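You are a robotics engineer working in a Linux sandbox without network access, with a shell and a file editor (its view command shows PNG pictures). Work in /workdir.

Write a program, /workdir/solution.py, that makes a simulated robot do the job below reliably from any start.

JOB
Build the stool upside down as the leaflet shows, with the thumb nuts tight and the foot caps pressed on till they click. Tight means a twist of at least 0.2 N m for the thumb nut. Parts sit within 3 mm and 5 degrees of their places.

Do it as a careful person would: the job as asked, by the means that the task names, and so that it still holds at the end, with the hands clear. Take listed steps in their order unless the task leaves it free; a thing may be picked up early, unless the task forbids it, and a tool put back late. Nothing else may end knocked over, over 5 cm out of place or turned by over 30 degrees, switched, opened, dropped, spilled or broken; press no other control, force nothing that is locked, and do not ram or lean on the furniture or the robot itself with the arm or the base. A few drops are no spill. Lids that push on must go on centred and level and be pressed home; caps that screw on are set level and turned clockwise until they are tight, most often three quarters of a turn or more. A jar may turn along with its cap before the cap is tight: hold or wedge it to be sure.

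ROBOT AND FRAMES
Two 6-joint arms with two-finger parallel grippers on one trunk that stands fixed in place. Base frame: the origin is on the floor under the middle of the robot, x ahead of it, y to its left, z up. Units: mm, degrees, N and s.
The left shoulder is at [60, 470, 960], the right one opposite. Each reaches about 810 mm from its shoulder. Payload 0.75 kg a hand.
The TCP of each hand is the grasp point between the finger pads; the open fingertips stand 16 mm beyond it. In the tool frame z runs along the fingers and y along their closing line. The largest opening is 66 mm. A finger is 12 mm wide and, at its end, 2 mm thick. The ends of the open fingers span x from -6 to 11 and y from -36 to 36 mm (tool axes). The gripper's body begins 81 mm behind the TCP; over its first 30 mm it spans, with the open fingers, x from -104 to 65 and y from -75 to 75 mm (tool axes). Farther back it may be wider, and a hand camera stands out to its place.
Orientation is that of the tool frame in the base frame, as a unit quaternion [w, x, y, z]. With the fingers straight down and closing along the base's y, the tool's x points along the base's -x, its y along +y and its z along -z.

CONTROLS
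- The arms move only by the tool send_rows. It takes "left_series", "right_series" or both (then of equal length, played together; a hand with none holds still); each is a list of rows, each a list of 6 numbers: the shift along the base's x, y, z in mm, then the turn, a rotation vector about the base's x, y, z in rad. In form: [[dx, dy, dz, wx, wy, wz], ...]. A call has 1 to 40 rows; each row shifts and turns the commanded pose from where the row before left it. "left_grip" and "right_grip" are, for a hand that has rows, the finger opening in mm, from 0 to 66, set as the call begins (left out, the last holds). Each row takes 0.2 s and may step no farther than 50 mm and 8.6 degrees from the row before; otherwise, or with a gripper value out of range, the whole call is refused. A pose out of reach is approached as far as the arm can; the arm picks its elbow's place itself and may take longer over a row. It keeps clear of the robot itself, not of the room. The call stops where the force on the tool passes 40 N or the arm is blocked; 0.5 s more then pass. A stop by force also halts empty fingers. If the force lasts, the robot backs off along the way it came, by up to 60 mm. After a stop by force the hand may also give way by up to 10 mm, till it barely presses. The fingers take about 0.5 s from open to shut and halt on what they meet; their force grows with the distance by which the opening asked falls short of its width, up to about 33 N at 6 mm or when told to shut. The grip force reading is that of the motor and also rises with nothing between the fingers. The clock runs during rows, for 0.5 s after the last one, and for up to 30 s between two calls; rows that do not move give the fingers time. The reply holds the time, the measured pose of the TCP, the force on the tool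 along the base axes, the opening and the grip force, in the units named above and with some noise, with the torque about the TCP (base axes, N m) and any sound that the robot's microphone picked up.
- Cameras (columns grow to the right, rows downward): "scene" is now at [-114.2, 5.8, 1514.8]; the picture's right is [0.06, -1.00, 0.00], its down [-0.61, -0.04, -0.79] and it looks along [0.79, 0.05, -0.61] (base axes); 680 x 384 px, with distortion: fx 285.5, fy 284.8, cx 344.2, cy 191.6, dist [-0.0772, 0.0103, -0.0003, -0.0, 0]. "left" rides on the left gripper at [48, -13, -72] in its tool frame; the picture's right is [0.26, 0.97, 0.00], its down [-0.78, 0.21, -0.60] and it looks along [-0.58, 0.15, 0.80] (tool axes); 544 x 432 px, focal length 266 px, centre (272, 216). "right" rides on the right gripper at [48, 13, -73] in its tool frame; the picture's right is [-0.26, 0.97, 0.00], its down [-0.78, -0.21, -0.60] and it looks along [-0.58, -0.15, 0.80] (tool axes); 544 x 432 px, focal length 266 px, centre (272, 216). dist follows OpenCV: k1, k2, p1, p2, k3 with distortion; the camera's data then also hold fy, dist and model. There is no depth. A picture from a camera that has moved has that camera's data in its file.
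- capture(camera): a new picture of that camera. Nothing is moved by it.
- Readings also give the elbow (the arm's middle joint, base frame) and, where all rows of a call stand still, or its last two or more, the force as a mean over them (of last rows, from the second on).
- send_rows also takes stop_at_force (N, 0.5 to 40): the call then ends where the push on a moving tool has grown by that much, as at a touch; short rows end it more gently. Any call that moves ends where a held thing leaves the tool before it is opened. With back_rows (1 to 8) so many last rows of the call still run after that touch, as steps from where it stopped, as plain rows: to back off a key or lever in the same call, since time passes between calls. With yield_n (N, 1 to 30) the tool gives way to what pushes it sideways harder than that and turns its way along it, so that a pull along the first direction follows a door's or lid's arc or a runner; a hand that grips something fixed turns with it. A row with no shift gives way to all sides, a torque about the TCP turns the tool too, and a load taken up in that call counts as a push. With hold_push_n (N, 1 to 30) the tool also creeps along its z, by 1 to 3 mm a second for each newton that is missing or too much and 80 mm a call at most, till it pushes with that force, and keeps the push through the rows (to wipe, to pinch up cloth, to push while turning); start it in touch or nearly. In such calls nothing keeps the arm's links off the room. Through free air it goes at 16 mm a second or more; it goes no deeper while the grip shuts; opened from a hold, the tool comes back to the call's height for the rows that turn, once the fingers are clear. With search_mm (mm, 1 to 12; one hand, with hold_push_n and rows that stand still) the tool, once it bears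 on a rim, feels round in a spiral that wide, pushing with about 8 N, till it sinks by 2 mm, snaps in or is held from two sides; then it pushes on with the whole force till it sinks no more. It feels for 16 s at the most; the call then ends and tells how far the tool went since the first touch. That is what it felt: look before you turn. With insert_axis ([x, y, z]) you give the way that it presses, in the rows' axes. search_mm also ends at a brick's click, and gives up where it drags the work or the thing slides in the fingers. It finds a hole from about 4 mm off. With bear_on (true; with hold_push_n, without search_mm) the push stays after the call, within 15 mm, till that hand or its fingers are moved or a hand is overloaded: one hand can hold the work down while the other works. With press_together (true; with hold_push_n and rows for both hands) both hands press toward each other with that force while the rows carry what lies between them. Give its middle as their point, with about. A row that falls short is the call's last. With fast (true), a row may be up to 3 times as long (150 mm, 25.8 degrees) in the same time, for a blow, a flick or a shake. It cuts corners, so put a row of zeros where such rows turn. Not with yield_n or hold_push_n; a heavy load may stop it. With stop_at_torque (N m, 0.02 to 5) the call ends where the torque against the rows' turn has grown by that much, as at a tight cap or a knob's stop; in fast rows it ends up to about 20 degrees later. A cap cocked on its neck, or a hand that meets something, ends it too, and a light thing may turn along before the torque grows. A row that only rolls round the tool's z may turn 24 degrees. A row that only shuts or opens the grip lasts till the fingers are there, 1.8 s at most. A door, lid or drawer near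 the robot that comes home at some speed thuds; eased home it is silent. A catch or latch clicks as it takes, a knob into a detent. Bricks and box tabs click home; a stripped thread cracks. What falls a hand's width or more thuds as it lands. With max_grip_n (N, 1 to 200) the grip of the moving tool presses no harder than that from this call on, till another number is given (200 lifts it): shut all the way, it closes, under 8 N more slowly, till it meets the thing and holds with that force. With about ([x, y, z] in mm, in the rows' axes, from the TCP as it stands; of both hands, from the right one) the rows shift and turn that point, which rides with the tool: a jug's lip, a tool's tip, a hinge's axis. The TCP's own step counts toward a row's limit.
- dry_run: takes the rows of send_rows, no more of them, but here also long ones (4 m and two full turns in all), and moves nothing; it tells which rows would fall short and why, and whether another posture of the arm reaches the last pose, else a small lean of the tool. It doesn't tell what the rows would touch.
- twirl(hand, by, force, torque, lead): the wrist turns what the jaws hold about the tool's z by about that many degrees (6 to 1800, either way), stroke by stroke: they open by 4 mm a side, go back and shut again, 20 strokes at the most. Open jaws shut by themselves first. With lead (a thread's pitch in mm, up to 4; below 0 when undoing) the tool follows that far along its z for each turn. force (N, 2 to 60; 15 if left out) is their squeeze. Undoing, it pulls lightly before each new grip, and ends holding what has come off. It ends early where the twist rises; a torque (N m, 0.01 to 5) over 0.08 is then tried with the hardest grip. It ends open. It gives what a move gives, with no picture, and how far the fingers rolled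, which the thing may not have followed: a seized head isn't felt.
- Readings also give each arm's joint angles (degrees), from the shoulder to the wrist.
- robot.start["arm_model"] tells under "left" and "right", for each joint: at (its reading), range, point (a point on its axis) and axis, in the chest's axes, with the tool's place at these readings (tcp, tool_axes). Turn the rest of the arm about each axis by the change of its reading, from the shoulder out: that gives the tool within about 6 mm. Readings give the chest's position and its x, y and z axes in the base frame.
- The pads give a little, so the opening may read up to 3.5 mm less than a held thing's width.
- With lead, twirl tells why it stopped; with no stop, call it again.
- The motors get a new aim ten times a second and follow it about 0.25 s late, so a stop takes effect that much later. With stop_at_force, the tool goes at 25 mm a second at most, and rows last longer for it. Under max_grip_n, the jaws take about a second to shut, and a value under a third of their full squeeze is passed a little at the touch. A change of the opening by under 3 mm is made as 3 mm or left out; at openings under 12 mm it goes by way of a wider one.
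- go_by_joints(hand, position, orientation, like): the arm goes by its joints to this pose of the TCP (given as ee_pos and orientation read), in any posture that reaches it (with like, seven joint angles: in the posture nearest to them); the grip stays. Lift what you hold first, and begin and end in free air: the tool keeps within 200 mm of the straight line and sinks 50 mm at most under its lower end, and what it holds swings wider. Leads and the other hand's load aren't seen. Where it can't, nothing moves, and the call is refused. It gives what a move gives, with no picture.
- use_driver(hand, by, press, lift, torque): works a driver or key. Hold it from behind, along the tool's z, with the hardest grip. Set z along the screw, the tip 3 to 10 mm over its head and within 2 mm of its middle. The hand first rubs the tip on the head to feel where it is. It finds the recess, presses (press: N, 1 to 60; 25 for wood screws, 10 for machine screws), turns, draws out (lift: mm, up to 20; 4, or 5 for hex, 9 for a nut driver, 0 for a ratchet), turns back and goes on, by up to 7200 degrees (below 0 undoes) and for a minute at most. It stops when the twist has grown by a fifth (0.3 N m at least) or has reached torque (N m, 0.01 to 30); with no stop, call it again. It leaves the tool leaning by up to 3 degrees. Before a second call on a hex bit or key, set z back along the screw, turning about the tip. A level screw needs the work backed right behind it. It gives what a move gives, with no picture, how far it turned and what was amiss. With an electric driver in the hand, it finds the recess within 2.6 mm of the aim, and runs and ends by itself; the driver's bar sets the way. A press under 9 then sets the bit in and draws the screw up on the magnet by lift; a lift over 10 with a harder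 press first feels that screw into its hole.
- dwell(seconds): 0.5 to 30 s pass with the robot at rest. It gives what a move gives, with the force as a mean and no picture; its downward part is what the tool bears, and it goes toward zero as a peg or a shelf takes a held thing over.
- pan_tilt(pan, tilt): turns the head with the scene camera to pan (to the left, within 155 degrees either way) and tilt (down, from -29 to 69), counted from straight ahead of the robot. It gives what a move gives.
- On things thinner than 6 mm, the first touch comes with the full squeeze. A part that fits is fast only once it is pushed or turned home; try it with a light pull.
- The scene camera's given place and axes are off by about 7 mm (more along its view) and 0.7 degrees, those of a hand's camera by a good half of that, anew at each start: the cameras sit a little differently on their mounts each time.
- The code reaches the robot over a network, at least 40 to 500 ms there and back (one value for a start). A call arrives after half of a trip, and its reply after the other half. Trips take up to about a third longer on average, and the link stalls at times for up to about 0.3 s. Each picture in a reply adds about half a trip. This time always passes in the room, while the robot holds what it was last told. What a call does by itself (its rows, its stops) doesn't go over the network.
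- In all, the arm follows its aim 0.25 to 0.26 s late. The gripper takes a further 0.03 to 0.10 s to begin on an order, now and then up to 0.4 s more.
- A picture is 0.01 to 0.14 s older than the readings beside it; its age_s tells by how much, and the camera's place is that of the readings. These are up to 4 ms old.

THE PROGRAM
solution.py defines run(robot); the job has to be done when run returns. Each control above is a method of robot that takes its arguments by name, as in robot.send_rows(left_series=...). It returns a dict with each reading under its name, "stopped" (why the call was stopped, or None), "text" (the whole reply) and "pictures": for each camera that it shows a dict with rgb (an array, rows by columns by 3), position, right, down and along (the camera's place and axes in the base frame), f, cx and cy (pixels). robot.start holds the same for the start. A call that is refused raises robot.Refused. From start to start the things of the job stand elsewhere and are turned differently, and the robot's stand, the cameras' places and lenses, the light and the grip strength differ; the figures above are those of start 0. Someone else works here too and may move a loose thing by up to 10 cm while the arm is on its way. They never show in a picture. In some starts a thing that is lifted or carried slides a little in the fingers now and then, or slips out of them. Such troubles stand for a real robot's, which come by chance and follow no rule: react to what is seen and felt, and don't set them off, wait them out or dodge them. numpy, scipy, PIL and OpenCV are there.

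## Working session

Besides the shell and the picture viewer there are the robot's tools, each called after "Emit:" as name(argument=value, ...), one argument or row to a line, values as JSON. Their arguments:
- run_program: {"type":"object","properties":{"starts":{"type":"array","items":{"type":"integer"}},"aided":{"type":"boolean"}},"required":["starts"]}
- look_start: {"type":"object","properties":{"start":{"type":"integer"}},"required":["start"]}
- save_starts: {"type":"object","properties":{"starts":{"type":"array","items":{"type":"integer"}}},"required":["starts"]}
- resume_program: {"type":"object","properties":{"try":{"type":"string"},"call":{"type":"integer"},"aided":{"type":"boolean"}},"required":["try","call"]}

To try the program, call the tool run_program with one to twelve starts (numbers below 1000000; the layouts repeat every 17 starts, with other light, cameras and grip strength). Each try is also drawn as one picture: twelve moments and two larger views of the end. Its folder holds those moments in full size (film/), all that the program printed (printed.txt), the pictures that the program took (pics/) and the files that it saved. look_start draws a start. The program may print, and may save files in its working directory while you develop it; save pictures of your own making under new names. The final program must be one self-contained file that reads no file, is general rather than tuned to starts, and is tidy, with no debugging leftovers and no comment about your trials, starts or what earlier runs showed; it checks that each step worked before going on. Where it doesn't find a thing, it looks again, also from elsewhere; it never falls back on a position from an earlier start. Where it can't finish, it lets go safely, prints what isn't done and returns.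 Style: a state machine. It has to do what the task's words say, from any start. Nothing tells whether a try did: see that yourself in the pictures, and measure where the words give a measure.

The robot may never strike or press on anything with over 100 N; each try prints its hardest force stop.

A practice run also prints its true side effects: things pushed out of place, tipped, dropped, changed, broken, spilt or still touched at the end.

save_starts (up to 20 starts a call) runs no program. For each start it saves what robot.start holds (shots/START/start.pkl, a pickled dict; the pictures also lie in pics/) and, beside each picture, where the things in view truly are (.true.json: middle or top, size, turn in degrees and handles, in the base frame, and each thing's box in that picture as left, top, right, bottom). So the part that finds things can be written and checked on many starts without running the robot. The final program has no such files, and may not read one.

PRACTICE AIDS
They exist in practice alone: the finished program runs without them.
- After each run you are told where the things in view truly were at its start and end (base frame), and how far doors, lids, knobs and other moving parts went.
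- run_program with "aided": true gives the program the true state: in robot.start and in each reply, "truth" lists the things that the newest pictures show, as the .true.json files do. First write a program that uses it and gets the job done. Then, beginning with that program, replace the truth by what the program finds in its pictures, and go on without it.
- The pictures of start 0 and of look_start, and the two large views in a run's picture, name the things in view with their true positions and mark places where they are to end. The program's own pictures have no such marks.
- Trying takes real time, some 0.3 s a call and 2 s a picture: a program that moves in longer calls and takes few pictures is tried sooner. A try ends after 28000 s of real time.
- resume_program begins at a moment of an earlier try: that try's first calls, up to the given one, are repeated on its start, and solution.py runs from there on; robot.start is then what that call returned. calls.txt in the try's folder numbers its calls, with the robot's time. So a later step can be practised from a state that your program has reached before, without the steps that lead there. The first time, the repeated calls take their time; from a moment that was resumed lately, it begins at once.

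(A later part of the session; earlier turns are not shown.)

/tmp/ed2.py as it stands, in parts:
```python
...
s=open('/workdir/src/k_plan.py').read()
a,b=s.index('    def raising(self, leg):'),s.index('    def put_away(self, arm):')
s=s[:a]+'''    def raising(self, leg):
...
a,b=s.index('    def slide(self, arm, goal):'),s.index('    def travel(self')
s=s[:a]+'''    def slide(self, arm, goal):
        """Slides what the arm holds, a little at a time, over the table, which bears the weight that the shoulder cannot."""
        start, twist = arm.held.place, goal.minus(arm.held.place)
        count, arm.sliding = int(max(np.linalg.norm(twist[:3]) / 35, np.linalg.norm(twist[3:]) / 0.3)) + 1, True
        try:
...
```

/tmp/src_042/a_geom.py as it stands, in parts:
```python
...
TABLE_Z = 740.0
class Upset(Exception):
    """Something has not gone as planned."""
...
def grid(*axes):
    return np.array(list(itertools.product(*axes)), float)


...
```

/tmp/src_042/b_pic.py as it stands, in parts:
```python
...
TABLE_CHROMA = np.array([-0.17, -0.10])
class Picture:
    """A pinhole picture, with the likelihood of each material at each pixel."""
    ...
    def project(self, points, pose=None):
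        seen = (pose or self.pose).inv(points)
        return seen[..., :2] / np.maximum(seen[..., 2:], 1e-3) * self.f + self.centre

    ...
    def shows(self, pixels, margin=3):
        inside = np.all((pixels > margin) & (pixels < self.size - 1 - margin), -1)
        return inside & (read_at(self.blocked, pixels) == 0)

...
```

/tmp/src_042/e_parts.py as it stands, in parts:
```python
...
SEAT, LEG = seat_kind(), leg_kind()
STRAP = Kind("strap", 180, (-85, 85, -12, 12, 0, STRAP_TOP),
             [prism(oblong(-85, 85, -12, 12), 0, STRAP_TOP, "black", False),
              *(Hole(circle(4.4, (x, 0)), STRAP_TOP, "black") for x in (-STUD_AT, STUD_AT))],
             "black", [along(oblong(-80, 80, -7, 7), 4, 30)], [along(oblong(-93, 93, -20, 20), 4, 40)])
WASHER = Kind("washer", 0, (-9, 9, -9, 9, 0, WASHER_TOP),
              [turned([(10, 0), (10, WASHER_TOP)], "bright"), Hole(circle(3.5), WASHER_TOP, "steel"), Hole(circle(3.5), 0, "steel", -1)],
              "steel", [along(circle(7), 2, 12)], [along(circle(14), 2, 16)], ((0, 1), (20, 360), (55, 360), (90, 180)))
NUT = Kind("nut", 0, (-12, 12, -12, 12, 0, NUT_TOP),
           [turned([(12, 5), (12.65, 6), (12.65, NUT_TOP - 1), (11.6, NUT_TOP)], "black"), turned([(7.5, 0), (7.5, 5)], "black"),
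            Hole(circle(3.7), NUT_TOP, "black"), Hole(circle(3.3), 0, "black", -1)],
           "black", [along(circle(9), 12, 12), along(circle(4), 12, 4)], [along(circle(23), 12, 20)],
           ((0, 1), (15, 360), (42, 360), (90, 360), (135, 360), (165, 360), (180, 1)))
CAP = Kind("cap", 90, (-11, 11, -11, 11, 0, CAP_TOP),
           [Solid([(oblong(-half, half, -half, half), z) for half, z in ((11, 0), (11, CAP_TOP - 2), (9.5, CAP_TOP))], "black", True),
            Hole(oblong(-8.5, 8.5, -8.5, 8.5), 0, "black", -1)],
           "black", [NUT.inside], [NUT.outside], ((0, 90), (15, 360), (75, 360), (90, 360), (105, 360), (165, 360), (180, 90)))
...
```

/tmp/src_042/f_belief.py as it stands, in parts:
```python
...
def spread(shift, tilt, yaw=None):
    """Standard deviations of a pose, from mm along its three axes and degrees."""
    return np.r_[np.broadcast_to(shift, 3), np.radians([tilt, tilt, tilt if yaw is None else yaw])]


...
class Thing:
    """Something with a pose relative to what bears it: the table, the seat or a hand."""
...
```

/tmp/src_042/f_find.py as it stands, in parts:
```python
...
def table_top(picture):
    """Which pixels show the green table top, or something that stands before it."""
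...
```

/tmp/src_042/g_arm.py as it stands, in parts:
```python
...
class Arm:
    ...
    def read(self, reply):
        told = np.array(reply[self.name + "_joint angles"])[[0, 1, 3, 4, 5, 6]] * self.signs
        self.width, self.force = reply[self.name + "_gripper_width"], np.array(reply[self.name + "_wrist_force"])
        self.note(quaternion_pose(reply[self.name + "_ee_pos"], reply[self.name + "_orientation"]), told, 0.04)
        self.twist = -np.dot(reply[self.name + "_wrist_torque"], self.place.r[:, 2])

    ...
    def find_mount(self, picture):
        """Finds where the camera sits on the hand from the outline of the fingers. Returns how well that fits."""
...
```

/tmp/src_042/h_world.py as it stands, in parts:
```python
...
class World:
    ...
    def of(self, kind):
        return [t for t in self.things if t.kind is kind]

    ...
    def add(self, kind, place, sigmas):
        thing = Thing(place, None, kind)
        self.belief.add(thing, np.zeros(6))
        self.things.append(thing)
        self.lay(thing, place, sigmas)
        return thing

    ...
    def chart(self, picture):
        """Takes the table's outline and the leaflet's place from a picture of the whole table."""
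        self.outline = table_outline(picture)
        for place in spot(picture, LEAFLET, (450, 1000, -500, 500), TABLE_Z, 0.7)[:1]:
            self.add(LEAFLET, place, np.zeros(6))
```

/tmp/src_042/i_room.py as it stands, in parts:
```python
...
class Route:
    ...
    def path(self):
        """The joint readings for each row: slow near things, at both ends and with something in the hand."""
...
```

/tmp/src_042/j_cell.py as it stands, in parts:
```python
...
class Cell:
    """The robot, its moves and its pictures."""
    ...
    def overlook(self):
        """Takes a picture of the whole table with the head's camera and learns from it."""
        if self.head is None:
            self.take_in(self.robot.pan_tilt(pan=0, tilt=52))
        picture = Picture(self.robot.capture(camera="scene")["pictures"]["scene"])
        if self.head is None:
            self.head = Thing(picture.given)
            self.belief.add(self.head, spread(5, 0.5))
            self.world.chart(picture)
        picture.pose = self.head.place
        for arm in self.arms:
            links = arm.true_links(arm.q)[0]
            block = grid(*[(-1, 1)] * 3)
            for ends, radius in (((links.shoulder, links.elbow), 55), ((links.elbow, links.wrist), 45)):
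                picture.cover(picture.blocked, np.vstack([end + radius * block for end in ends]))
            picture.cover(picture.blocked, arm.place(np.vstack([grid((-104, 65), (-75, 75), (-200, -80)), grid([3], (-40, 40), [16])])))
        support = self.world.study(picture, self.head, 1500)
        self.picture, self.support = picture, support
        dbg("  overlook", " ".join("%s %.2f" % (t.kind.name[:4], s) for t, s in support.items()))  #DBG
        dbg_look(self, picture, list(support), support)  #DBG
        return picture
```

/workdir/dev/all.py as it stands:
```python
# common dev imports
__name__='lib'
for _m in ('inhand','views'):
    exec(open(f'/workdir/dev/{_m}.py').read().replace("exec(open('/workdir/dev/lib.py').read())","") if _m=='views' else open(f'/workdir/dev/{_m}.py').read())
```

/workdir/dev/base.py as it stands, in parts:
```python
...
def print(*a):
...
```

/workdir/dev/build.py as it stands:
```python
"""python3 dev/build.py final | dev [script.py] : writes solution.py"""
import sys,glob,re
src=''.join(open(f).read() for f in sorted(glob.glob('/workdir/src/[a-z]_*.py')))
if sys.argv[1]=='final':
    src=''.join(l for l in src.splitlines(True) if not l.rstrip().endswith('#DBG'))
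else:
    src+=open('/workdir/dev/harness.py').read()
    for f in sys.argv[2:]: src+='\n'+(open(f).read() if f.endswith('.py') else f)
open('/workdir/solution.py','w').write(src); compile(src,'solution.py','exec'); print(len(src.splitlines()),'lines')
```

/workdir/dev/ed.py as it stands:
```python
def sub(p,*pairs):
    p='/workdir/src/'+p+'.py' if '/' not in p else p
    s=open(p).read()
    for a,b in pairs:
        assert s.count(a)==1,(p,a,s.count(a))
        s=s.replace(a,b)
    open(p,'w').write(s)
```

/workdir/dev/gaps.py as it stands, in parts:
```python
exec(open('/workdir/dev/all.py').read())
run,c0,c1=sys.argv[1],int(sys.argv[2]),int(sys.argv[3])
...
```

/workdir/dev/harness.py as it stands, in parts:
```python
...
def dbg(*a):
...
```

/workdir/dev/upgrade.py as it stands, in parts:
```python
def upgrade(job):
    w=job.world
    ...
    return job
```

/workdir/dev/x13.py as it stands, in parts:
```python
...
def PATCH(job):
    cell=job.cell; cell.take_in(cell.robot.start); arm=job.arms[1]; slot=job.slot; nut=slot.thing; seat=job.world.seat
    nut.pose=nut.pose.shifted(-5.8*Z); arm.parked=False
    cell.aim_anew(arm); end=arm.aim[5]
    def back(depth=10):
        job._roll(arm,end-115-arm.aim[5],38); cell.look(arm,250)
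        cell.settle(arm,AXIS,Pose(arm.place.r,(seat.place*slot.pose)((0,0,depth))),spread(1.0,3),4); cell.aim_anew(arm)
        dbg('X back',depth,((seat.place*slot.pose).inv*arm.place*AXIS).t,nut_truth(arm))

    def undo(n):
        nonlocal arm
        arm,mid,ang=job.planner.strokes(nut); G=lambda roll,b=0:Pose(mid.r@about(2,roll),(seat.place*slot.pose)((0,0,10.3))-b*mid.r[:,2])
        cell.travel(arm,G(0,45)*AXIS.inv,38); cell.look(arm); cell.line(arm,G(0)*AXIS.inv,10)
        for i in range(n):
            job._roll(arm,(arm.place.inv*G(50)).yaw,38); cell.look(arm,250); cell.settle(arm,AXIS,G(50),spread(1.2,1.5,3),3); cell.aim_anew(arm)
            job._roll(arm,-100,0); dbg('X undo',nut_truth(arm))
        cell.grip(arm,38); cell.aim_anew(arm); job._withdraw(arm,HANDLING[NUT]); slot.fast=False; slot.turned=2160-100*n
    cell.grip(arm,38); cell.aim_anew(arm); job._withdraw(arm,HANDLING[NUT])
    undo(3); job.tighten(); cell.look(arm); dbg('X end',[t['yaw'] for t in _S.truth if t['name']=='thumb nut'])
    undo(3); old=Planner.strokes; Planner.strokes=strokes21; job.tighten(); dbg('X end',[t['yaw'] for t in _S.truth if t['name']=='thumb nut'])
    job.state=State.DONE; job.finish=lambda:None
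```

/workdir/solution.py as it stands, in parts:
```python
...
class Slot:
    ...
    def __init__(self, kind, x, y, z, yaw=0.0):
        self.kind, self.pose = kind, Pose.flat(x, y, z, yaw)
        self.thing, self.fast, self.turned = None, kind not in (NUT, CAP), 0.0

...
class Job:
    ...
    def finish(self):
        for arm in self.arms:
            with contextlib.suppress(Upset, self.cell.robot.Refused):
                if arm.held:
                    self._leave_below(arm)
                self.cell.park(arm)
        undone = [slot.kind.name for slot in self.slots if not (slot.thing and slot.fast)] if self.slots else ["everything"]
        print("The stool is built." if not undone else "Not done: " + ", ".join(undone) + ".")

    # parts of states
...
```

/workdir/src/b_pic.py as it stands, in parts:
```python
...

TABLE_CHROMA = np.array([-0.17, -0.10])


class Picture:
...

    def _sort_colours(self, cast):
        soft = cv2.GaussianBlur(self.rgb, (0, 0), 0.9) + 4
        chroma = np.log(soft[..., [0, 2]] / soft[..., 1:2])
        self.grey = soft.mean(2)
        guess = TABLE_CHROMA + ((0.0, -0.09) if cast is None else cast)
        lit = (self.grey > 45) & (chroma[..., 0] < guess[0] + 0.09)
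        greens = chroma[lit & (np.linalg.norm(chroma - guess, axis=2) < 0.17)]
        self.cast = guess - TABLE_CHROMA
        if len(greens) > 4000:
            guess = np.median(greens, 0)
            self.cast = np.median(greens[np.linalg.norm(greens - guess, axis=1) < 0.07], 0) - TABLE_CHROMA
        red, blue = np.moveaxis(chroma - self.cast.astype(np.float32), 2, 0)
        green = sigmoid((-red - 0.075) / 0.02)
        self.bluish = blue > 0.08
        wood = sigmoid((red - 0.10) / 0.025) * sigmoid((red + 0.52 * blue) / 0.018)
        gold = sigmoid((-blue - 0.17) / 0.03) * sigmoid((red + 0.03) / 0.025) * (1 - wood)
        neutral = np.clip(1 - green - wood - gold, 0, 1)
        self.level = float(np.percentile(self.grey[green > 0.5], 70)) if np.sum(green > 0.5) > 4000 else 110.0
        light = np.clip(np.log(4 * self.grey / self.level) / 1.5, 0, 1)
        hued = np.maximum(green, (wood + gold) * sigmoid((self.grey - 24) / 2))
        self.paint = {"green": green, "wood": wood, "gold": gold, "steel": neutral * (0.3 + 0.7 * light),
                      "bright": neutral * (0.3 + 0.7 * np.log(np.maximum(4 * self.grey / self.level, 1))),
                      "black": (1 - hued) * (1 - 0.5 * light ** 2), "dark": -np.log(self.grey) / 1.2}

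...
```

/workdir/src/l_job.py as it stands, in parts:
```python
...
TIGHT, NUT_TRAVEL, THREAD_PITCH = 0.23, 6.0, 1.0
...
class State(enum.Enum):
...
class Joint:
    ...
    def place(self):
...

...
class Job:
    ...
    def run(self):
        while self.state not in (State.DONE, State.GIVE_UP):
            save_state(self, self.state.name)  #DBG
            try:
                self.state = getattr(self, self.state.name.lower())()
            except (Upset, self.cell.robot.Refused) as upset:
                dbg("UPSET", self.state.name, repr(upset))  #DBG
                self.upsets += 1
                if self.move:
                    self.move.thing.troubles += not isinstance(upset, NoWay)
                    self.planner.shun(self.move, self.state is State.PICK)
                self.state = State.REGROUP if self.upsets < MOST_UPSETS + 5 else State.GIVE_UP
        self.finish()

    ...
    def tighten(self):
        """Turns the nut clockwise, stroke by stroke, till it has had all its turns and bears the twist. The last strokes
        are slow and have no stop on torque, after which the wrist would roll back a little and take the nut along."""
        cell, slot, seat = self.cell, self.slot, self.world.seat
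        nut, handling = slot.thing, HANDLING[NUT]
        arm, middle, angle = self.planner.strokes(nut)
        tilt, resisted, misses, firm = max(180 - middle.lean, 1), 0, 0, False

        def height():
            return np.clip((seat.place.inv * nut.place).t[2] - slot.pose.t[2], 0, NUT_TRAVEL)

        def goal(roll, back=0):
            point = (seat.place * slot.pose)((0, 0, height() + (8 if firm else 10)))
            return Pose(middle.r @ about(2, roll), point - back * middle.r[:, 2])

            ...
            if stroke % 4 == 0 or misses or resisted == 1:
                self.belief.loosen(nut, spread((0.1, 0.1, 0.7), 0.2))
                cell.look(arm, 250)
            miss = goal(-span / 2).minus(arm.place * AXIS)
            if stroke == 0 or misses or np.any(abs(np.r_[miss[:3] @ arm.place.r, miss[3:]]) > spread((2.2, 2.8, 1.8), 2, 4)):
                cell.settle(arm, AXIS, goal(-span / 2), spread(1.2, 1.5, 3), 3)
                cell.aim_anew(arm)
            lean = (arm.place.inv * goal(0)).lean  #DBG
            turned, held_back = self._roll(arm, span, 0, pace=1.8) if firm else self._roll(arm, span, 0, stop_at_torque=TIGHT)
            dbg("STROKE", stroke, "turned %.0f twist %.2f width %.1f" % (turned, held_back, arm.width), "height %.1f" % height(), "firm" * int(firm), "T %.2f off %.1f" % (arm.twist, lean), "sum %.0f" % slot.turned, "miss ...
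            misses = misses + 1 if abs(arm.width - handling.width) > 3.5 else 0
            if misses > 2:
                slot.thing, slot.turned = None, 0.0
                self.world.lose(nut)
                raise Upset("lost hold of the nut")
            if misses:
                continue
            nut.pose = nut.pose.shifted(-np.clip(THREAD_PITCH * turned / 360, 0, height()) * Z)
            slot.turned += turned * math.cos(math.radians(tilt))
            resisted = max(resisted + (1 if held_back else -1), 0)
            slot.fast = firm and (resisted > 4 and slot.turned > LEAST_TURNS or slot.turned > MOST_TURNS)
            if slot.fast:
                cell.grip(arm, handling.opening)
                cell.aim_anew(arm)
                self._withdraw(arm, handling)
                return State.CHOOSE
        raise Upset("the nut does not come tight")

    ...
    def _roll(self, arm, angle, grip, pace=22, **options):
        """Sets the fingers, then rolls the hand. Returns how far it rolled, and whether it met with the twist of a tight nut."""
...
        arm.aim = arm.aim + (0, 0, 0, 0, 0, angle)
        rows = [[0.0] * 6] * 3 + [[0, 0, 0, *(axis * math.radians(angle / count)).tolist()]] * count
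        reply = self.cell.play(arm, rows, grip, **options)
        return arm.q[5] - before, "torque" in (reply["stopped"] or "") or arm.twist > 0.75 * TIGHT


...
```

```bash
cd /workdir; python3 - <<'E'
exec(open('/workdir/dev/ed.py').read())
sub('l_job',
("tilt, resisted, misses, firm = max(180 - middle.lean, 1), 0, 0, False","tilt, resisted, misses, firm, free_twists = max(180 - middle.lean, 1), 0, 0, False, [0.06]"),
("turned, held_back = self._roll","turned, stopped = self._roll"),
('''% (turned, held_back, arm.width)''','''% (turned, stopped, arm.width)'''),
("            resisted = max(resisted + (1 if held_back else -1), 0)\n",
"""            if not firm and not stopped and slot.turned < LEAST_TURNS - 300:
                free_twists.append(arm.twist)
            resisted = max(resisted + (1 if stopped or arm.twist > np.median(free_twists) + TIGHT / 2 else -1), 0)
"""),
("Returns how far it rolled, and whether it met with the twist of a tight nut.","Returns how far it rolled, and whether the twist stopped it."),
(" or arm.twist > 0.75 * TIGHT",""),
)
E
grep -n "def chart" -A16 src/h_world.py; grep -n "TABLE_Z =" src/*.py; sed -n 108,150p src/g_arm.py
```

```text
332:    def chart(self, picture):
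333-        """Takes the table's outline and the leaflet's place from a picture of the whole table."""
334-        self.outline = table_outline(picture)
335-        for place in spot(picture, LEAFLET, (450, 1000, -500, 500), TABLE_Z, 0.7)[:1]:
336-            self.add(LEAFLET, place, np.zeros(6))
src/a_geom.py:20:TABLE_Z = 740.0
            a, b = ((np.array(p) + (0, self.width / 2, 0)) * (1, side, 1) for p in (a, b))
            points.append(a + (b - a) * np.linspace(0.06, share, count)[:, None])
            tangents.append(np.tile(unit(b - a), (count, 1)))
        return np.vstack(points), np.vstack(tangents)

    def find_mount(self, picture):
        """Finds where the camera sits on the hand from the outline of the fingers. Returns how well that fits."""
        points, tangents = self.finger_points()
        inner = np.c_[np.full(len(points), 5.0), np.sign(points[:, 1]) * (self.width / 2 + 4), np.minimum(points[:, 2], 10) - 3]

        def outline(mount):
            pixels = picture.project(points, mount)
            normals = unit((picture.project(points + 0.01 * tangents, mount) - pixels)[:, ::-1] * (1, -1))
            return pixels, normals * -np.sign(np.sum(normals * (picture.project(inner, mount) - pixels), 1))[:, None]

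        pixels, normals = outline(self.given_mount)
        shown = picture.shows(pixels, 10)
        shifts = np.array(list(itertools.product(np.arange(-14.0, 15), repeat=3)))
        tried = picture.project(points[shown] - shifts[:, None], self.given_mount)
        dark = picture.shade("dark", 1.5)
        contrast = read_at(dark, tried - 2 * normals[shown]) - read_at(dark, tried + 2 * normals[shown])
        error = np.r_[shifts[np.argmax(np.clip(contrast, 0, 0.5).sum(1) - 0.01 * np.sum(shifts ** 2, 1))], 0, 0, 0]
        for reach in (7, 4, 2.5):
            pixels, normals = outline(self.given_mount.nudged(error))
            shift, weight = picture.seek(pixels, normals, np.ones(len(pixels), bool), "dark", reach)
            pixels = pixels + normals * shift[:, None]

            def misfit(e):
                off = np.sum((picture.project(points, self.given_mount.nudged(e)) - pixels) * normals, 1)
                return np.r_[off * np.sqrt(weight) * 8 / reach, e / spread(6.0, 0.3)]

            error = optimize.least_squares(misfit, error, loss="soft_l1", x_scale=spread(1.0, 0.3)).x
        self.camera.pose = self.given_mount.nudged(error)
        return np.mean((abs(shift) < 1) & (weight > 0.2))

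    def develop(self, data):
        """A picture from the hand's camera, placed where it truly was taken and with the fingers masked."""
        picture = Picture(data, self.cast)
        self.cast = picture.cast
        self.note(picture.given * self.given_mount.inv, self.q, 1.0)
        self.mask_fingers(picture, self.width)
        return picture
```

Emit:
save_starts(
  starts=[1001,1002,1003,1004,1005,1006,1007,1008,1009,1010,1011,1012,1013,1014,1015,1016,1017,1018,1019,267],
)

```text
shots/1001: start.pkl, pics/000_scene.true.json, pics/000_right.true.json, pics/000_left.true.json
shots/1002: start.pkl, pics/000_scene.true.json, pics/000_right.true.json, pics/000_left.true.json
shots/1003: start.pkl, pics/000_scene.true.json, pics/000_right.true.json, pics/000_left.true.json
shots/1004: start.pkl, pics/000_scene.true.json, pics/000_right.true.json, pics/000_left.true.json
shots/1005: start.pkl, pics/000_scene.true.json, pics/000_right.true.json, pics/000_left.true.json
shots/1006: start.pkl, pics/000_scene.true.json, pics/000_right.true.json, pics/000_left.true.json
shots/1007: start.pkl, pics/000_scene.true.json, pics/000_right.true.json, pics/000_left.true.json
shots/1008: start.pkl, pics/000_scene.true.json, pics/000_right.true.json, pics/000_left.true.json
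shots/1009: start.pkl, pics/000_scene.true.json, pics/000_right.true.json, pics/000_left.true.json
shots/1010: start.pkl, pics/000_scene.true.json, pics/000_right.true.json, pics/000_left.true.json
shots/1011: start.pkl, pics/000_scene.true.json, pics/000_right.true.json, pics/000_left.true.json
shots/1012: start.pkl, pics/000_scene.true.json, pics/000_right.true.json, pics/000_left.true.json
shots/1013: start.pkl, pics/000_scene.true.json, pics/000_right.true.json, pics/000_left.true.json
shots/1014: start.pkl, pics/000_scene.true.json, pics/000_right.true.json, pics/000_left.true.json
shots/1015: start.pkl, pics/000_scene.true.json, pics/000_right.true.json, pics/000_left.true.json
shots/1016: start.pkl, pics/000_scene.true.json, pics/000_right.true.json, pics/000_left.true.json
shots/1017: start.pkl, pics/000_scene.true.json, pics/000_right.true.json, pics/000_left.true.json
shots/1018: start.pkl, pics/000_scene.true.json, pics/000_right.true.json, pics/000_left.true.json
shots/1019: start.pkl, pics/000_scene.true.json, pics/000_right.true.json, pics/000_left.true.json
shots/267: start.pkl, pics/000_scene.true.json, pics/000_right.true.json, pics/000_left.true.json
```

```bash
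cd /workdir; cat > /tmp/c1.py <<'E'
exec(open('/workdir/dev/all.py').read())
def load(f):
    d=json.load(open(f[:-3]+'json')); d['rgb']=cv2.imread(f)[...,::-1]; return d
S={}
for f in sorted(glob.glob('/workdir/runs/*/pics/000_scene.png')+glob.glob('/workdir/shots/*/pics/000_scene.png')):
    n=f.split('/')[-3].split('start')[-1]
    if n not in S and (('shots' in f) or os.path.exists(f.replace('pics/000_scene.png','states/0.pkl'))): S[n]=f
print(len(S))
out=[]
for n,f in S.items():
    row=[]
    for cam in ('scene','left','right'):
        p=Picture(load(f.replace('scene',cam)))
        soft=cv2.GaussianBlur(p.rgb,(0,0),.9)+4; ch=np.log(soft[...,[0,2]]/soft[...,1:2])
        px=p.project(grid(range(300,800,6),range(-550,551,6),[TABLE_Z])); px=px[p.shows(px)].astype(int)
        c=ch[px[:,1],px[:,0]][p.grey[px[:,1],px[:,0]]>45]
        low=c[c[:,0]<np.percentile(c[:,0],10)+.12]; m=np.median(low,0); m=np.median(c[np.linalg.norm(c-m,axis=1)<.07],0)
        row.append(np.r_[m-TABLE_CHROMA,p.cast,len(c),np.mean(np.linalg.norm(c-m,axis=1)<.07),np.median(p.grey[px[:,1],px[:,0]][p.grey[px[:,1],px[:,0]]>45]),p.level])
    out.append((n,np.array(row)))
pickle.dump((S,out),open('/tmp/casts.pkl','wb'))
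A=np.array([r for n,r in out]); np.set_printoptions(precision=2,suppress=True,linewidth=150)
for k,cam in enumerate(('scene','left','right')):
    print(cam,'mean',A[:,k].mean(0),'\n  sd',A[:,k].std(0),'\n  min',A[:,k].min(0),'\n  max',A[:,k].max(0))
    for n,r in out:
        if abs(r[k,:2]-r[k,2:4]).max()>.02: print('   ',n,r[k])
E
python3 /tmp/c1.py
```

```text
73
scene mean [    0.03    -0.09     0.02    -0.08 12585.21     0.56    87.49   100.78] 
  sd [  0.04   0.04   0.03   0.04 786.57   0.05  11.75  13.04] 
  min [   -0.07    -0.21    -0.07    -0.18 10482.       0.46    64.54    73.43] 
  max [    0.15    -0.       0.08    -0.   14721.       0.67   121.26   142.17]
    205 [    0.09    -0.12     0.08    -0.15 11582.       0.49    88.24   100.62]
    267 [    0.15    -0.21     0.      -0.09 13762.       0.59    81.84   110.  ]
    1012 [    0.11    -0.13     0.08    -0.15 11895.       0.62    73.65    83.83]
left mean [   0.03   -0.08    0.02   -0.08 6280.26    0.52  100.02  102.87] 
  sd [   0.04    0.04    0.03    0.04 1176.66    0.08   12.84   14.28] 
  min [  -0.06   -0.18   -0.07   -0.18 3635.      0.31   72.29   71.45] 
  max [   0.14    0.02    0.08    0.02 8248.      0.7   132.73  137.1 ]
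    266 [   0.14   -0.12    0.     -0.09 6342.      0.56  120.99  110.  ]
    16 [   0.12   -0.15    0.     -0.09 4762.      0.5    72.29  110.  ]
right mean [   0.02   -0.07    0.02   -0.07 7488.88    0.51   98.05  110.89] 
  sd [  0.03   0.04   0.03   0.04 622.15   0.07  14.19  16.97] 
  min [  -0.06   -0.18   -0.06   -0.18 5928.      0.36   66.69   73.94] 
  max [   0.11    0.02    0.09    0.02 9087.      0.73  129.88  155.86]
    219 [   0.11   -0.1     0.08   -0.13 7229.      0.53   81.85   94.25]
```

```bash
cd /workdir; python3 - <<'E'
exec(open('/workdir/dev/ed.py').read())
sub('b_pic',("TABLE_CHROMA = np.array([-0.17, -0.10])\n","TABLE_CHROMA = np.array([-0.17, -0.10])\nTABLE_MIDDLE = grid(range(300, 800, 6), range(-550, 551, 6), [TABLE_Z])\n"),
("        guess = TABLE_CHROMA + ((0.0, -0.09) if cast is None else cast)\n","        guess = self._table_chroma(chroma) if cast is None else TABLE_CHROMA + cast\n"),
("    def _sort_colours(self, cast):\n",'''    def _table_chroma(self, chroma):
        """The table's hue in a camera whose cast is not yet known: the least red of what shows where the table is."""
        pixels = self.project(TABLE_MIDDLE)
        columns, rows = pixels[self.shows(pixels)].astype(int).T
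        seen = chroma[rows, columns][self.grey[rows, columns] > 45]
        return np.median(seen[seen[:, 0] < np.percentile(seen[:, 0], 10) + 0.12], 0) if len(seen) > 300 else TABLE_CHROMA

    def _sort_colours(self, cast):
'''))
sub('j_cell',("""            self.head = Thing(picture.given)
            self.belief.add(self.head, spread(5, 0.5))
            self.world.chart(picture)
""","""            if not table_top(picture).any():
                raise Upset("the table is not in sight")
            self.world.chart(picture)
            self.head = Thing(picture.given)
            self.belief.add(self.head, spread(5, 0.5))
"""))
E
python3 /tmp/c1.py | grep -v "sd\|min\|max"; grep -n "class Upset" -B2 -A8 src/*.py | cut -c1-140; sed -n 1,17p src/j_cell.py; grep -n "def study" -A30 src/h_world.py | cut -c1-170; grep -n "def add" -A8 src/h_world.py
```

```text
73
scene mean [    0.03    -0.09     0.03    -0.08 12585.21     0.56    87.49   100.53] 
left mean [   0.03   -0.08    0.02   -0.08 6280.26    0.52  100.02  102.69] 
right mean [   0.02   -0.07    0.02   -0.07 7488.88    0.51   98.05  110.9 ] 
src/a_geom.py-21-
src/a_geom.py-22-
src/a_geom.py:23:class Upset(Exception):
src/a_geom.py-24-    """Something has not gone as planned."""
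src/a_geom.py-25-
src/a_geom.py-26-
src/a_geom.py-27-class NoWay(Upset):
src/a_geom.py-28-    """A move was not begun, for want of reach or room."""
src/a_geom.py-29-
src/a_geom.py-30-
src/a_geom.py-31-# ---------------------------------------------------------------- geometry


# ---------------------------------------------------------------- moving and looking

FINE = spread((0.4, 0.4, 1.5), 0.8)
CREEP = {small: np.r_[shift, 0.1, shift, np.radians([0.3, 1, 0.3])] for small, shift in ((False, 0.4), (True, 0.2))}


class Cell:
    """The robot, its moves and its pictures."""

    def __init__(self, robot):
        self.robot, self.world = robot, World()
        self.belief = self.world.belief
        self.arms = [Arm(name, robot.start, self.belief) for name in SIDES]
        self.head, self.heard, self.picture, self.support = None, "", None, {}

98:    def study(self, picture, camera, reach):
99-        """Learns from a picture where the things within reach are, and which have gone or come. Returns their support."""
100-        near = [t for t in self.things if t.shape and np.linalg.norm(t.place.t - picture.pose.t) < reach + 150 * (t.kind is SEAT)]
101-        near = [t for t in near if picture.shows(picture.project(t.place(t.kind.inside)), -40).any()]
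102-        self._take_bearings(picture, camera, near)
103-        support = self.belief.fit(picture, camera, near, near)
104-        parts = [t for t in support if t is self.seat or t.bearer is self.seat and not t.loose]
105-        if len(parts) > 1 and self.stool_support(support) < 0.45 and self._doubt(camera) < 1.0:
106-            support.update(self._find_stool(picture, camera, parts, near))
107-        sure = any(s >= t.kind.least_support for t, s in support.items()) or self._doubt(camera) < 1.0
108-        if sure:
109-            anew = [t for t in near if t.loose and not t.tipped and self._review(picture, t, support.get(t))]
110-            anew += self._discover(picture, reach)
111-            support.update(self.belief.fit(picture, camera, anew, near + anew))
112-        if support.get(self.seat, 0) > SEAT.least_support and not any(t.bearer is self.seat for t in self.of(LEG)):
113-            self.grain += grain(picture, self.seat.place)
114-        return support
115-
116-    def find_in_hand(self, picture, arm, play, support):
117-        """Looks for a held thing where it may have slid or swung in the fingers. Returns its support."""
118-        thing, grip = arm.held, arm.place * Pose(None, GRIP)
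119-        up = max([*thing.pose.r.T, *-thing.pose.r.T], key=grip.r[2].dot)
120-        axes = np.array([up, unit(np.cross(Y, up)), Y])
121-
122-        def moves(tries):
123-            return grip * Pose(turn(np.radians(tries[:, 2:] @ axes[1:]))) * Pose(None, tries[:, :2] @ axes[:2]) * grip.inv
124-
125-        swing = 25 if thing.kind in (LEG, STRAP) else 12
126-        place = hunt(picture, [thing], moves, (-play[0], -play[1], -4, -swing), (2, play[1], 4, swing)) * thing.place
127-        place, better, _ = fit_alone([picture], thing.kind, place, spread((2, 0.12, 2), 3), (), grip)
128-        dbg("  in hand", "%.2f -> %.2f" % (support, better), D((arm.place.inv * place).minus(thing.pose)))  #DBG
34:    def add(self, kind, place, sigmas):
35-        thing = Thing(place, None, kind)
36-        self.belief.add(thing, np.zeros(6))
37-        self.things.append(thing)
38-        self.lay(thing, place, sigmas)
39-        return thing
40-
41-    def lay(self, thing, place, sigmas):
42-        bearer = self.seat if thing.kind is not SEAT and self.over_seat(place(thing.kind.middle)) else self.table
```

```bash
cd /workdir; python3 - <<'E'
exec(open('/workdir/dev/ed.py').read())
sub('l_job',("""            except (Upset, self.cell.robot.Refused) as upset:
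                dbg("UPSET", self.state.name, repr(upset))  #DBG
""","""            except Exception as upset:
                dbg("UPSET", self.state.name, repr(upset), "" if isinstance(upset, Upset) else "BUG " + __import__("traceback").format_exc())  #DBG
"""))
E
cat > /tmp/c2.py <<'E'
exec(open('/workdir/dev/all.py').read())
names={'stool seat':SEAT,'tie strap':STRAP,'gold stool leg':LEG,'washer':WASHER,'thumb nut':NUT,'foot cap':CAP}
for n in [267,*range(1001,1020)]:
    st=pickle.load(open(f'/workdir/shots/{n}/start.pkl','rb'))
    class R:
        start=st
        def pan_tilt(s,**k): return dict(st,text='')
        def capture(s,camera): return st
    c=Cell(R()); fits=[a.find_mount(Picture(st['pictures'][a.name])) for a in c.arms]; p=c.overlook()
    T=json.load(open(f'/workdir/shots/{n}/pics/000_scene.true.json')); T=T if isinstance(T,list) else T.get('things',T)
    bad=[]; out=[]
    for nm,k in names.items():
        tr=[t.get('centre',t.get('middle')) for t in T if t['name']==nm]; got=c.world.of(k)
        d=[min([np.linalg.norm(g.place(k.middle)[:2]-np.array(t)[:2]) for t in tr] or [999]) for g in got]
        out.append('%s %d/%d'%(k.name,sum(x<35 for x in d),len(tr))); bad+=[(k.name,g.place.t.round()) for g,x in zip(got,d) if x>=35]
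    print(n,'cast',p.cast.round(2),'lvl %.0f'%p.level,'mount %.2f %.2f'%tuple(fits),*out,'other',bad)
E
python3 /tmp/c2.py 2>&1 | cut -c1-220
```

```text
267 cast [ 0.15 -0.2 ] lvl 93 mount 1.00 1.00 seat 1/1 strap 2/2 leg 0/4 washer 0/4 nut 0/3 cap 0/2 other []
1001 cast [ 0.02 -0.12] lvl 107 mount 0.90 1.00 seat 1/1 strap 2/2 leg 3/4 washer 0/4 nut 0/3 cap 0/2 other []
1002 cast [-0.   -0.07] lvl 101 mount 0.96 1.00 seat 1/1 strap 2/2 leg 2/4 washer 0/4 nut 0/3 cap 0/2 other []
1003 cast [-0.07 -0.03] lvl 100 mount 0.94 0.96 seat 1/1 strap 1/2 leg 0/4 washer 0/3 nut 0/3 cap 0/3 other []
1004 cast [ 0.03 -0.09] lvl 95 mount 0.94 0.98 seat 1/1 strap 2/2 leg 2/4 washer 0/4 nut 0/3 cap 0/2 other []
1005 cast [ 0.02 -0.11] lvl 126 mount 0.94 1.00 seat 1/1 strap 2/2 leg 2/4 washer 0/4 nut 0/3 cap 0/2 other []
1006 cast [ 0.03 -0.08] lvl 119 mount 0.89 0.96 seat 1/1 strap 1/2 leg 3/4 washer 0/4 nut 0/3 cap 0/2 other []
1007 cast [ 0.07 -0.13] lvl 117 mount 1.00 1.00 seat 1/1 strap 2/2 leg 1/4 washer 0/4 nut 0/3 cap 0/2 other []
1008 cast [ 0.05 -0.15] lvl 103 mount 1.00 0.99 seat 1/1 strap 2/2 leg 2/4 washer 0/4 nut 0/3 cap 0/2 other []
1009 cast [ 0.06 -0.14] lvl 111 mount 0.99 0.98 seat 1/1 strap 2/2 leg 2/4 washer 0/4 nut 0/3 cap 0/2 other []
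1010 cast [ 0.03 -0.08] lvl 104 mount 0.98 1.00 seat 1/1 strap 0/2 leg 1/4 washer 0/4 nut 0/3 cap 0/2 other []
1011 cast [ 0.02 -0.11] lvl 103 mount 0.96 0.90 seat 1/1 strap 1/2 leg 1/4 washer 0/4 nut 0/3 cap 0/2 other []
1012 cast [ 0.1  -0.13] lvl 83 mount 0.95 1.00 seat 1/1 strap 2/2 leg 1/4 washer 0/3 nut 0/3 cap 0/3 other []
1013 cast [ 0.02 -0.02] lvl 94 mount 0.99 1.00 seat 1/1 strap 2/2 leg 2/4 washer 0/4 nut 0/3 cap 0/2 other []
1014 cast [ 0.01 -0.06] lvl 87 mount 0.94 0.96 seat 1/1 strap 2/2 leg 0/4 washer 0/1 nut 0/4 cap 0/4 other []
1015 cast [ 0.01 -0.07] lvl 102 mount 1.00 1.00 seat 1/1 strap 2/2 leg 3/4 washer 0/4 nut 0/3 cap 0/2 other []
1016 cast [ 0.05 -0.13] lvl 107 mount 0.99 0.96 seat 1/1 strap 2/2 leg 2/4 washer 0/4 nut 0/3 cap 0/2 other []
1017 cast [ 0.03 -0.13] lvl 88 mount 0.94 1.00 seat 1/1 strap 1/2 leg 0/4 washer 0/4 nut 0/3 cap 0/2 other []
1018 cast [ 0.02 -0.07] lvl 101 mount 0.98 0.99 seat 1/1 strap 2/2 leg 1/4 washer 0/4 nut 0/3 cap 0/2 other []
1019 cast [ 0.03 -0.05] lvl 107 mount 0.96 0.99 seat 1/1 strap 2/2 leg 3/4 washer 0/4 nut 0/3 cap 0/2 other []
```

```bash
cd /workdir; awk '$1>=20 && $1<=60' runs/042_start256/dbg.txt | grep -v "follow\|nudge\|look " | cut -c1-170 | head -30; echo; awk '$1>=305 && $1<=325' runs/042_start257/dbg.txt | grep -v "nudge\|look " | cut -c1-170 | head -20; echo; for d in runs/042_*; do grep "route" $d/dbg.txt | awk -v d=$d '$NF<0{printf "%s:%s ",$1,$NF} END{print d}'; done
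```

```text
  21   38.1   nut/cap [ 549.54 -237.85  740.9 ] clar 0.49 hole 0.50 nut 0.62 0.31 cap 0.31 0.14
  21   38.1   sighting nut [ 546.94 -239.66  740.9 ] sup 0.62 like 0.99 shine -0.74
  21   38.1   found again nut [ 547.04 -240.35  740.92] -> nut [ 546.94 -239.66  740.9 ] 0 0.41935483870967744 0.99 0.62
  21   38.1   route r to [ 290. -440. 1020.] q [  6. -24. 121.   0.  83.  -9.] length 172 least gap 62.0
  23   40.6   nut/cap [ 275.   -310.    740.97] clar 0.66 hole 0.91 nut 0.66 0.42 cap 0.38 0.18
  23   40.6   sighting nut [ 275.57 -311.01  740.97] sup 0.66 like 0.99 shine -0.88
  23   40.6   new nut [ 275.57 -311.01  740.97] -0 0.66
  23   40.6   nut/cap [ 855.   -215.    740.97] clar 0.17 hole -0.23 nut 0.37 0.15 cap 0.23 0.14
  23   40.6   sighting cap [ 854.15 -212.5   740.97] sup 0.23 like 0.52 shine 0.67
  23   40.6 === CHOOSE cpu 5 10:41:55
  23   40.6 === DRAW_SEAT cpu 5 10:41:55
  23   40.6   seat at [427.08 105.63 740.92] -1.3 reach 673 shift [-20. -40.   0.] ['leg']
  23   40.6   route r to [ 802.06 -412.57  902.16] q [ -3.  60.  43.  63.  32. 106.] length 661 least gap -22.6
  23   40.6   no way [ 645.42 -114.71  740.91] [ 814.3  -405.87  740.96]
  23   40.6   route r to [ 802.06 -382.57  902.16] q [ -0.  60.  43.  62.  30. 108.] length 631 least gap -24.7
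  23   40.6   no way [ 645.42 -114.71  740.91] [ 814.3  -375.87  740.96]
  23   40.6   route r to [ 802.06 -442.57  902.16] q [ -6.  61.  41.  64.  35. 105.] length 690 least gap -21.5
  23   40.6   no way [ 645.42 -114.71  740.91] [ 814.3  -435.87  740.96]
  23   40.6   route r to [ 802.06 -352.57  902.16] q [  3.  60.  43.  60.  27. 111.] length 599 least gap -25.0
  23   40.6   no way [ 645.42 -114.71  740.91] [ 814.3  -345.87  740.96]
  23   40.6   route r to [ 773.69 -399.74  904.53] q [  15.   62.   33.  -48.   52. -115.] length 631 least gap -7.5
  23   40.6   no way [ 645.42 -114.71  740.91] [ 784.96 -406.59  740.96]
  23   40.6   route r to [ 708.65 -464.28  907.6 ] q [ 16.  60.  43. -67.  73.  96.] length 776 least gap -44.4
  23   40.6   no way [ 645.42 -114.71  740.91] [ 714.13 -474.3   740.96]
  23   40.6   route r to [ 741.07 -374.12  908.56] q [ -6.  63.  33.  60.  65. -82.] length 799 least gap -39.6
  23   40.6   no way [ 645.42 -114.71  740.91] [ 746.59 -365.04  740.96]
  23   40.6   route r to [ 741.07 -344.12  908.56] q [ -3.  62.  35.  60.  62. -81.] length 796 least gap -40.1
  23   40.6   no way [ 645.42 -114.71  740.91] [ 746.59 -335.04  740.96]
  23   40.6   route r to [ 802.06 -322.57  902.16] q [  5.  61.  41.  57.  25. 116.] length 566 least gap -24.8
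  23   40.6   no way [ 645.42 -114.71  740.91] [ 814.3  -315.87  740.96]

 306  477.7   follow l 4 miss [-0.   -0.08  0.53 -0.11  0.14  0.12] F [-6.8  0.   0.7]
 309  480.3   gripped leg 15.8 [ 0.85 -1.02  0.62  0.17  0.35 -0.07]
 310  482.5   follow l 6 miss [ 0.39  0.73 -0.52 -0.26 -1.29 -0.08] F [14.4 -0.2 -7.4]
 311  482.5   in hand 0.13 -> 0.77 [17.01 -0.04 19.64  0.09 10.96 -0.06]
 312  485.9   follow l 11 miss [ 0.9   1.55 -0.84 -0.39 -1.01  0.66] F [14.5  1.5 -7.1]
 313  485.9   in hand 0.02 -> 0.67 [47.79 -8.58 29.35  3.95 24.26  0.66]
 313  485.9 UPSET PICK NoWay('out of reach')
 313  485.9 === REGROUP cpu 34 10:48:03
 314  485.9   route l to [668.43 288.92 910.07] q [ -14.   53.   36.   -9.   73. -163.] length 207 least gap -1.4
 315  489.8   follow l 5 miss [-0.08  0.    0.56 -0.12 -0.77  0.02] F [-3.3 -0.1 -9.1]
 315  489.8 === SET_DOWN cpu 35 10:48:07
 315  489.8   route l to [668.43 288.92 910.07] q [ -14.   53.   36.   -9.   73. -163.] length 220 least gap 24.2
 316  492.5   follow l 9 miss [-0.29  0.19 -0.15  0.17 -0.09 -0.05] F [-9.1  2.4 -8.3]
 317  492.5   gone cap [395.37 309.96 739.09] 0.1388888888888889 0.00
 317  492.5   in hand 0.08 -> 0.86 [-45.44   8.81 -23.83  -4.28 -22.09  -0.28]
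 320  498.6   follow l 9 miss [ 0.06 -0.16  0.15 -0.12 -0.18  0.11] F [ 1.  -0.3 -2.4]
 321  498.6   nut/cap [395.42 289.83 739.19] clar 0.47 hole -0.82 nut 0.48 0.25 cap 0.93 0.60
 321  498.6   sighting cap [395.02 288.96 739.19] sup 0.93 like 0.98 shine -0.57
 321  498.6 === CHOOSE cpu 36 10:48:15
 321  498.6 === SEARCH cpu 36 10:48:15

23:-22.6 23:-24.7 23:-21.5 23:-25.0 23:-7.5 23:-44.4 23:-39.6 23:-40.1 23:-24.8 23:-25.4 23:-39.2 23:-15.5 23:-16.8 23:-39.5 23:-27.6 23:-12.9 23:-41.4 23:-40.4 23:-26.5 23:-44.4 23:-23.4 23:-4.2 23:-5.8 23:-4.2 23:-19.3 23:-4.2 34:-24.2 44:-12.9 96:-6.9 runs/042_start256
314:-1.4 runs/042_start257
runs/042_start258
runs/042_start260
104:-0.4 runs/042_start261
runs/042_start263
runs/042_start264
runs/042_start266
runs/042_start267
runs/042_start271
```

View /workdir/runs/042_start258/film.png

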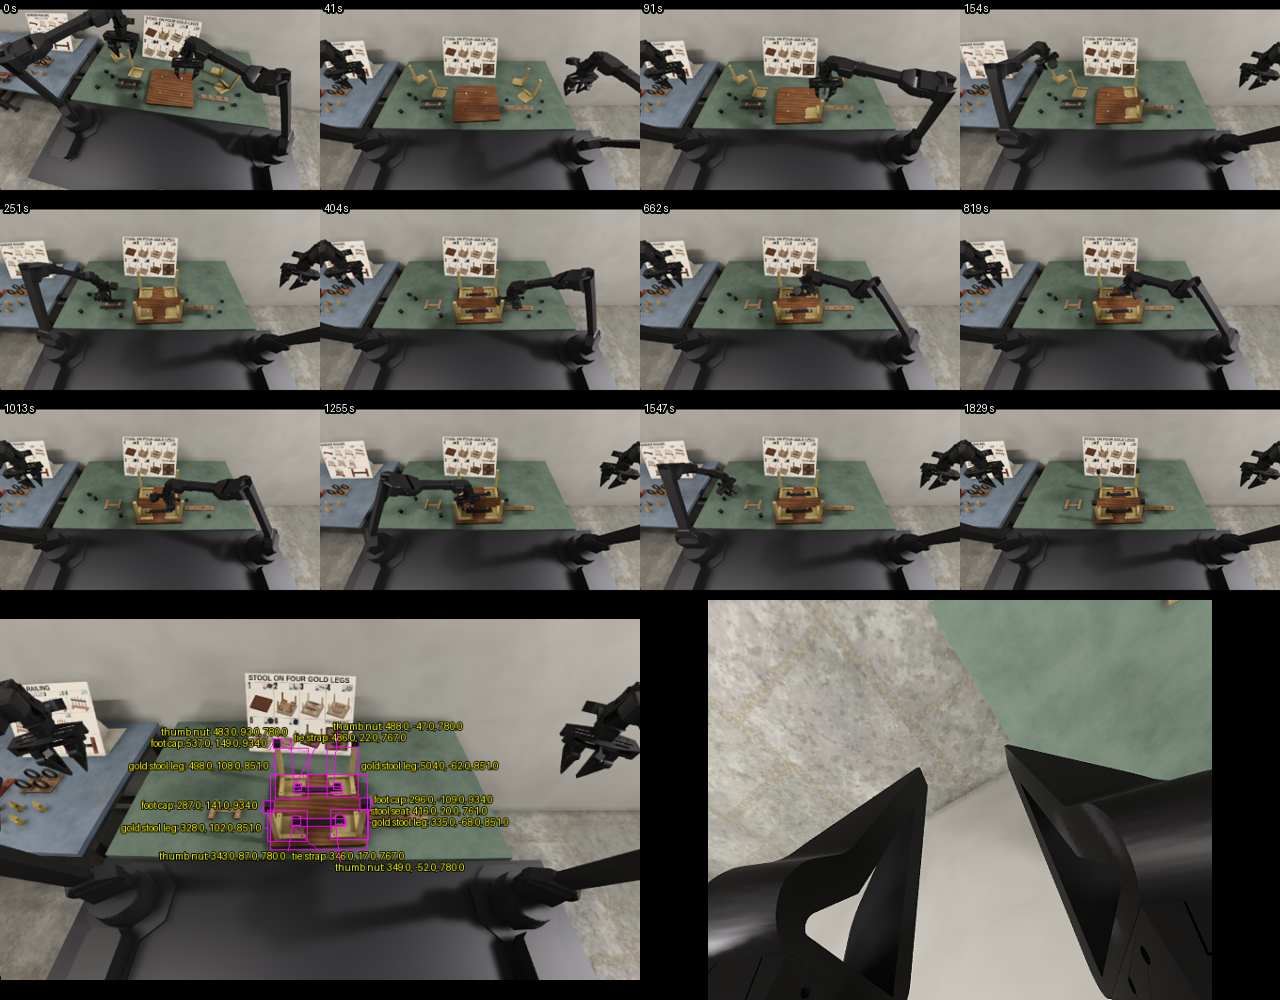

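```bash
cd /workdir; python3 - <<'E'
exec(open('/workdir/dev/ed.py').read())
sub('l_job',
("self.thing, self.fast, self.turned = None, kind not in (NUT, CAP), 0.0","self.thing, self.fast, self.turned, self.twist = None, kind not in (NUT, CAP), 0.0, 0.0"),
("""            resisted = max(resisted + (1 if stopped or arm.twist > np.median(free_twists) + TIGHT / 2 else -1), 0)
""","""            twist = TIGHT if stopped else arm.twist - np.median(free_twists)
            resisted = max(resisted + (1 if twist > TIGHT / 2 else -1), 0)
            slot.twist = max(slot.twist, twist) if resisted else 0.0
"""),
("""        print("The stool is built." if not undone else "Not done: " + ", ".join(undone) + ".")
""","""        twists = ", ".join("%.2f" % slot.twist for slot in self.slots if slot.kind is NUT)
        print("Not done: %s." % ", ".join(undone) if undone else "The stool is built. The nuts bore %s N m." % twists)
"""))
E
python3 dev/build.py final; python3 dev/unused.py; diff -r /tmp/src_036 src | grep "^>" | grep -v "#DBG" | cut -c1-160; awk 'length>140' solution.py | wc -l; grep -n "dbg\|DBG\|open(\|truth" solution.py | head
```

```text
2965 lines
once: ['__call__', '__getitem__', '__mul__', 'check', 'choose', 'draw_seat', 'pick', 'recover', 'regroup', 'search', 'set_down', 'survey', 'tighten']
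attr never read: []
> TABLE_MIDDLE = grid(range(300, 800, 6), range(-550, 551, 6), [TABLE_Z])
>     def _table_chroma(self, chroma):
>         """The table's hue in a camera whose cast is not yet known: the least red of what shows where the table is."""
>         pixels = self.project(TABLE_MIDDLE)
>         columns, rows = pixels[self.shows(pixels)].astype(int).T
>         seen = chroma[rows, columns][self.grey[rows, columns] > 45]
>         return np.median(seen[seen[:, 0] < np.percentile(seen[:, 0], 10) + 0.12], 0) if len(seen) > 300 else TABLE_CHROMA
> 
>         guess = self._table_chroma(chroma) if cast is None else TABLE_CHROMA + cast
>         self.twist = -np.dot(reply[self.name + "_wrist_torque"], self.place.r[:, 2])
> 
>     def as_read(self, q):
>         """True joint angles with the wrist's as they will be read, since its range goes by the readings."""
>         return q - self.errors[OFFSETS] * (0, 0, 0, 1, 1, 1)
> RAIL_CORNERS = grid((-10, 10), (-67, 67), (-90, -104), [13])
>         cost = awkwardness(arm.as_read(q))
>             if not table_top(picture).any():
>                 raise Upset("the table is not in sight")
>             self.world.chart(picture)
>         q = np.stack([solve_joints(arm.shoulder, pose) for pose in poses])
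>         cost = cost + (awkwardness(arm.as_read(q)) if room is None else room.rate(arm, q, hand_beads(arm, handling.opening))).max(0)
>         return Ratings(cost + 0.5 * pinned, arm.as_read(q[0])[..., 5], q[:2, ..., 1].min(0), np.where(pinned, q[0, ..., 1] + 1.5, -np.inf))
>             q = np.stack([solve_joints(arm.shoulder, pose) for pose in poses])
>             beads = np.vstack([hand_beads(arm, HANDLING[NUT].opening), RAIL_CORNERS])
>             low, high, back = (room.rate(arm, solve_joints(arm.shoulder, pose), beads)
> TIGHT, NUT_TRAVEL, THREAD_PITCH = 0.23, 6.0, 1.0
> LEAST_TURNS, MOST_TURNS = 360 * NUT_TRAVEL / THREAD_PITCH * np.array([1.05, 1.5])
> MOST_UPSETS, MOST_MOVES, MOST_SEARCHES, MOST_PULLS, MOST_STROKES = 30, 80, 20, 14, 70
>         self.thing, self.fast, self.turned, self.twist = None, kind not in (NUT, CAP), 0.0, 0.0
>             except Exception as upset:
>         """Turns the nut clockwise, stroke by stroke, till it has had all its turns and bears the twist. The last strokes
>         are slow and have no stop on torque, after which the wrist would roll back a little and take the nut along."""
>         tilt, resisted, misses, firm, free_twists = max(180 - middle.lean, 1), 0, 0, False, [0.06]
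>             return np.clip((seat.place.inv * nut.place).t[2] - slot.pose.t[2], 0, NUT_TRAVEL)
>         def goal(roll, back=0):
>             point = (seat.place * slot.pose)((0, 0, height() + (8 if firm else 10)))
>             return Pose(middle.r @ about(2, roll), point - back * middle.r[:, 2])
>         cell.travel(arm, goal(0, 45) * AXIS.inv, handling.opening)
>         cell.line(arm, goal(0) * AXIS.inv, 10)
>             firm = resisted > 1 or slot.turned > MOST_TURNS - 150
>             span = min(angle, 40 if firm else 1150 / tilt if slot.turned < 400 else angle)
>             self._roll(arm, (arm.place.inv * goal(-span / 2)).yaw, handling.opening)
>             if stroke % 4 == 0 or misses or resisted == 1:
>             miss = goal(-span / 2).minus(arm.place * AXIS)
>             if stroke == 0 or misses or np.any(abs(np.r_[miss[:3] @ arm.place.r, miss[3:]]) > spread((2.2, 2.8, 1.8), 2, 4)):
>                 cell.settle(arm, AXIS, goal(-span / 2), spread(1.2, 1.5, 3), 3)
>             turned, stopped = self._roll(arm, span, 0, pace=1.8) if firm else self._roll(arm, span, 0, stop_at_torque=TIGHT)
>             nut.pose = nut.pose.shifted(-np.clip(THREAD_PITCH * turned / 360, 0, height()) * Z)
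>             slot.turned += turned * math.cos(math.radians(tilt))
>             if not firm and not stopped and slot.turned < LEAST_TURNS - 300:
>                 free_twists.append(arm.twist)
>             twist = TIGHT if stopped else arm.twist - np.median(free_twists)
>             resisted = max(resisted + (1 if twist > TIGHT / 2 else -1), 0)
>             slot.twist = max(slot.twist, twist) if resisted else 0.0
>             slot.fast = firm and (resisted > 4 and slot.turned > LEAST_TURNS or slot.turned > MOST_TURNS)
>             if slot.fast:
>                 cell.grip(arm, handling.opening)
>                 cell.aim_anew(arm)
>                 self._withdraw(arm, handling)
>                 return State.CHOOSE
>         raise Upset("the nut does not come tight")
>         twists = ", ".join("%.2f" % slot.twist for slot in self.slots if slot.kind is NUT)
>         print("Not done: %s." % ", ".join(undone) if undone else "The stool is built. The nuts bore %s N m." % twists)
>     def _roll(self, arm, angle, grip, pace=22, **options):
>         axis, count, before = Links(arm.shoulder, arm.aim).tool.r[:, 2], int(abs(angle) / pace) + 1, arm.q[5]
0
```

```bash
cd /workdir; python3 - <<'E'
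s=open('/workdir/dev/x13.py').read()
a=s.index("    undo(3); job.tighten()")
s=s[:a]+'''    for x in job.slots: x.twist=0.0
    undo(3); job.tighten(); dbg('X end',slot.twist)
    for x in job.slots: x.thing,x.fast=x.thing or nut,True
    job.state=State.DONE
'''
open('/workdir/dev/x15.py','w').write(s)
E
python3 dev/build.py dev dev/x15.py
```

```text
3133 lines
```

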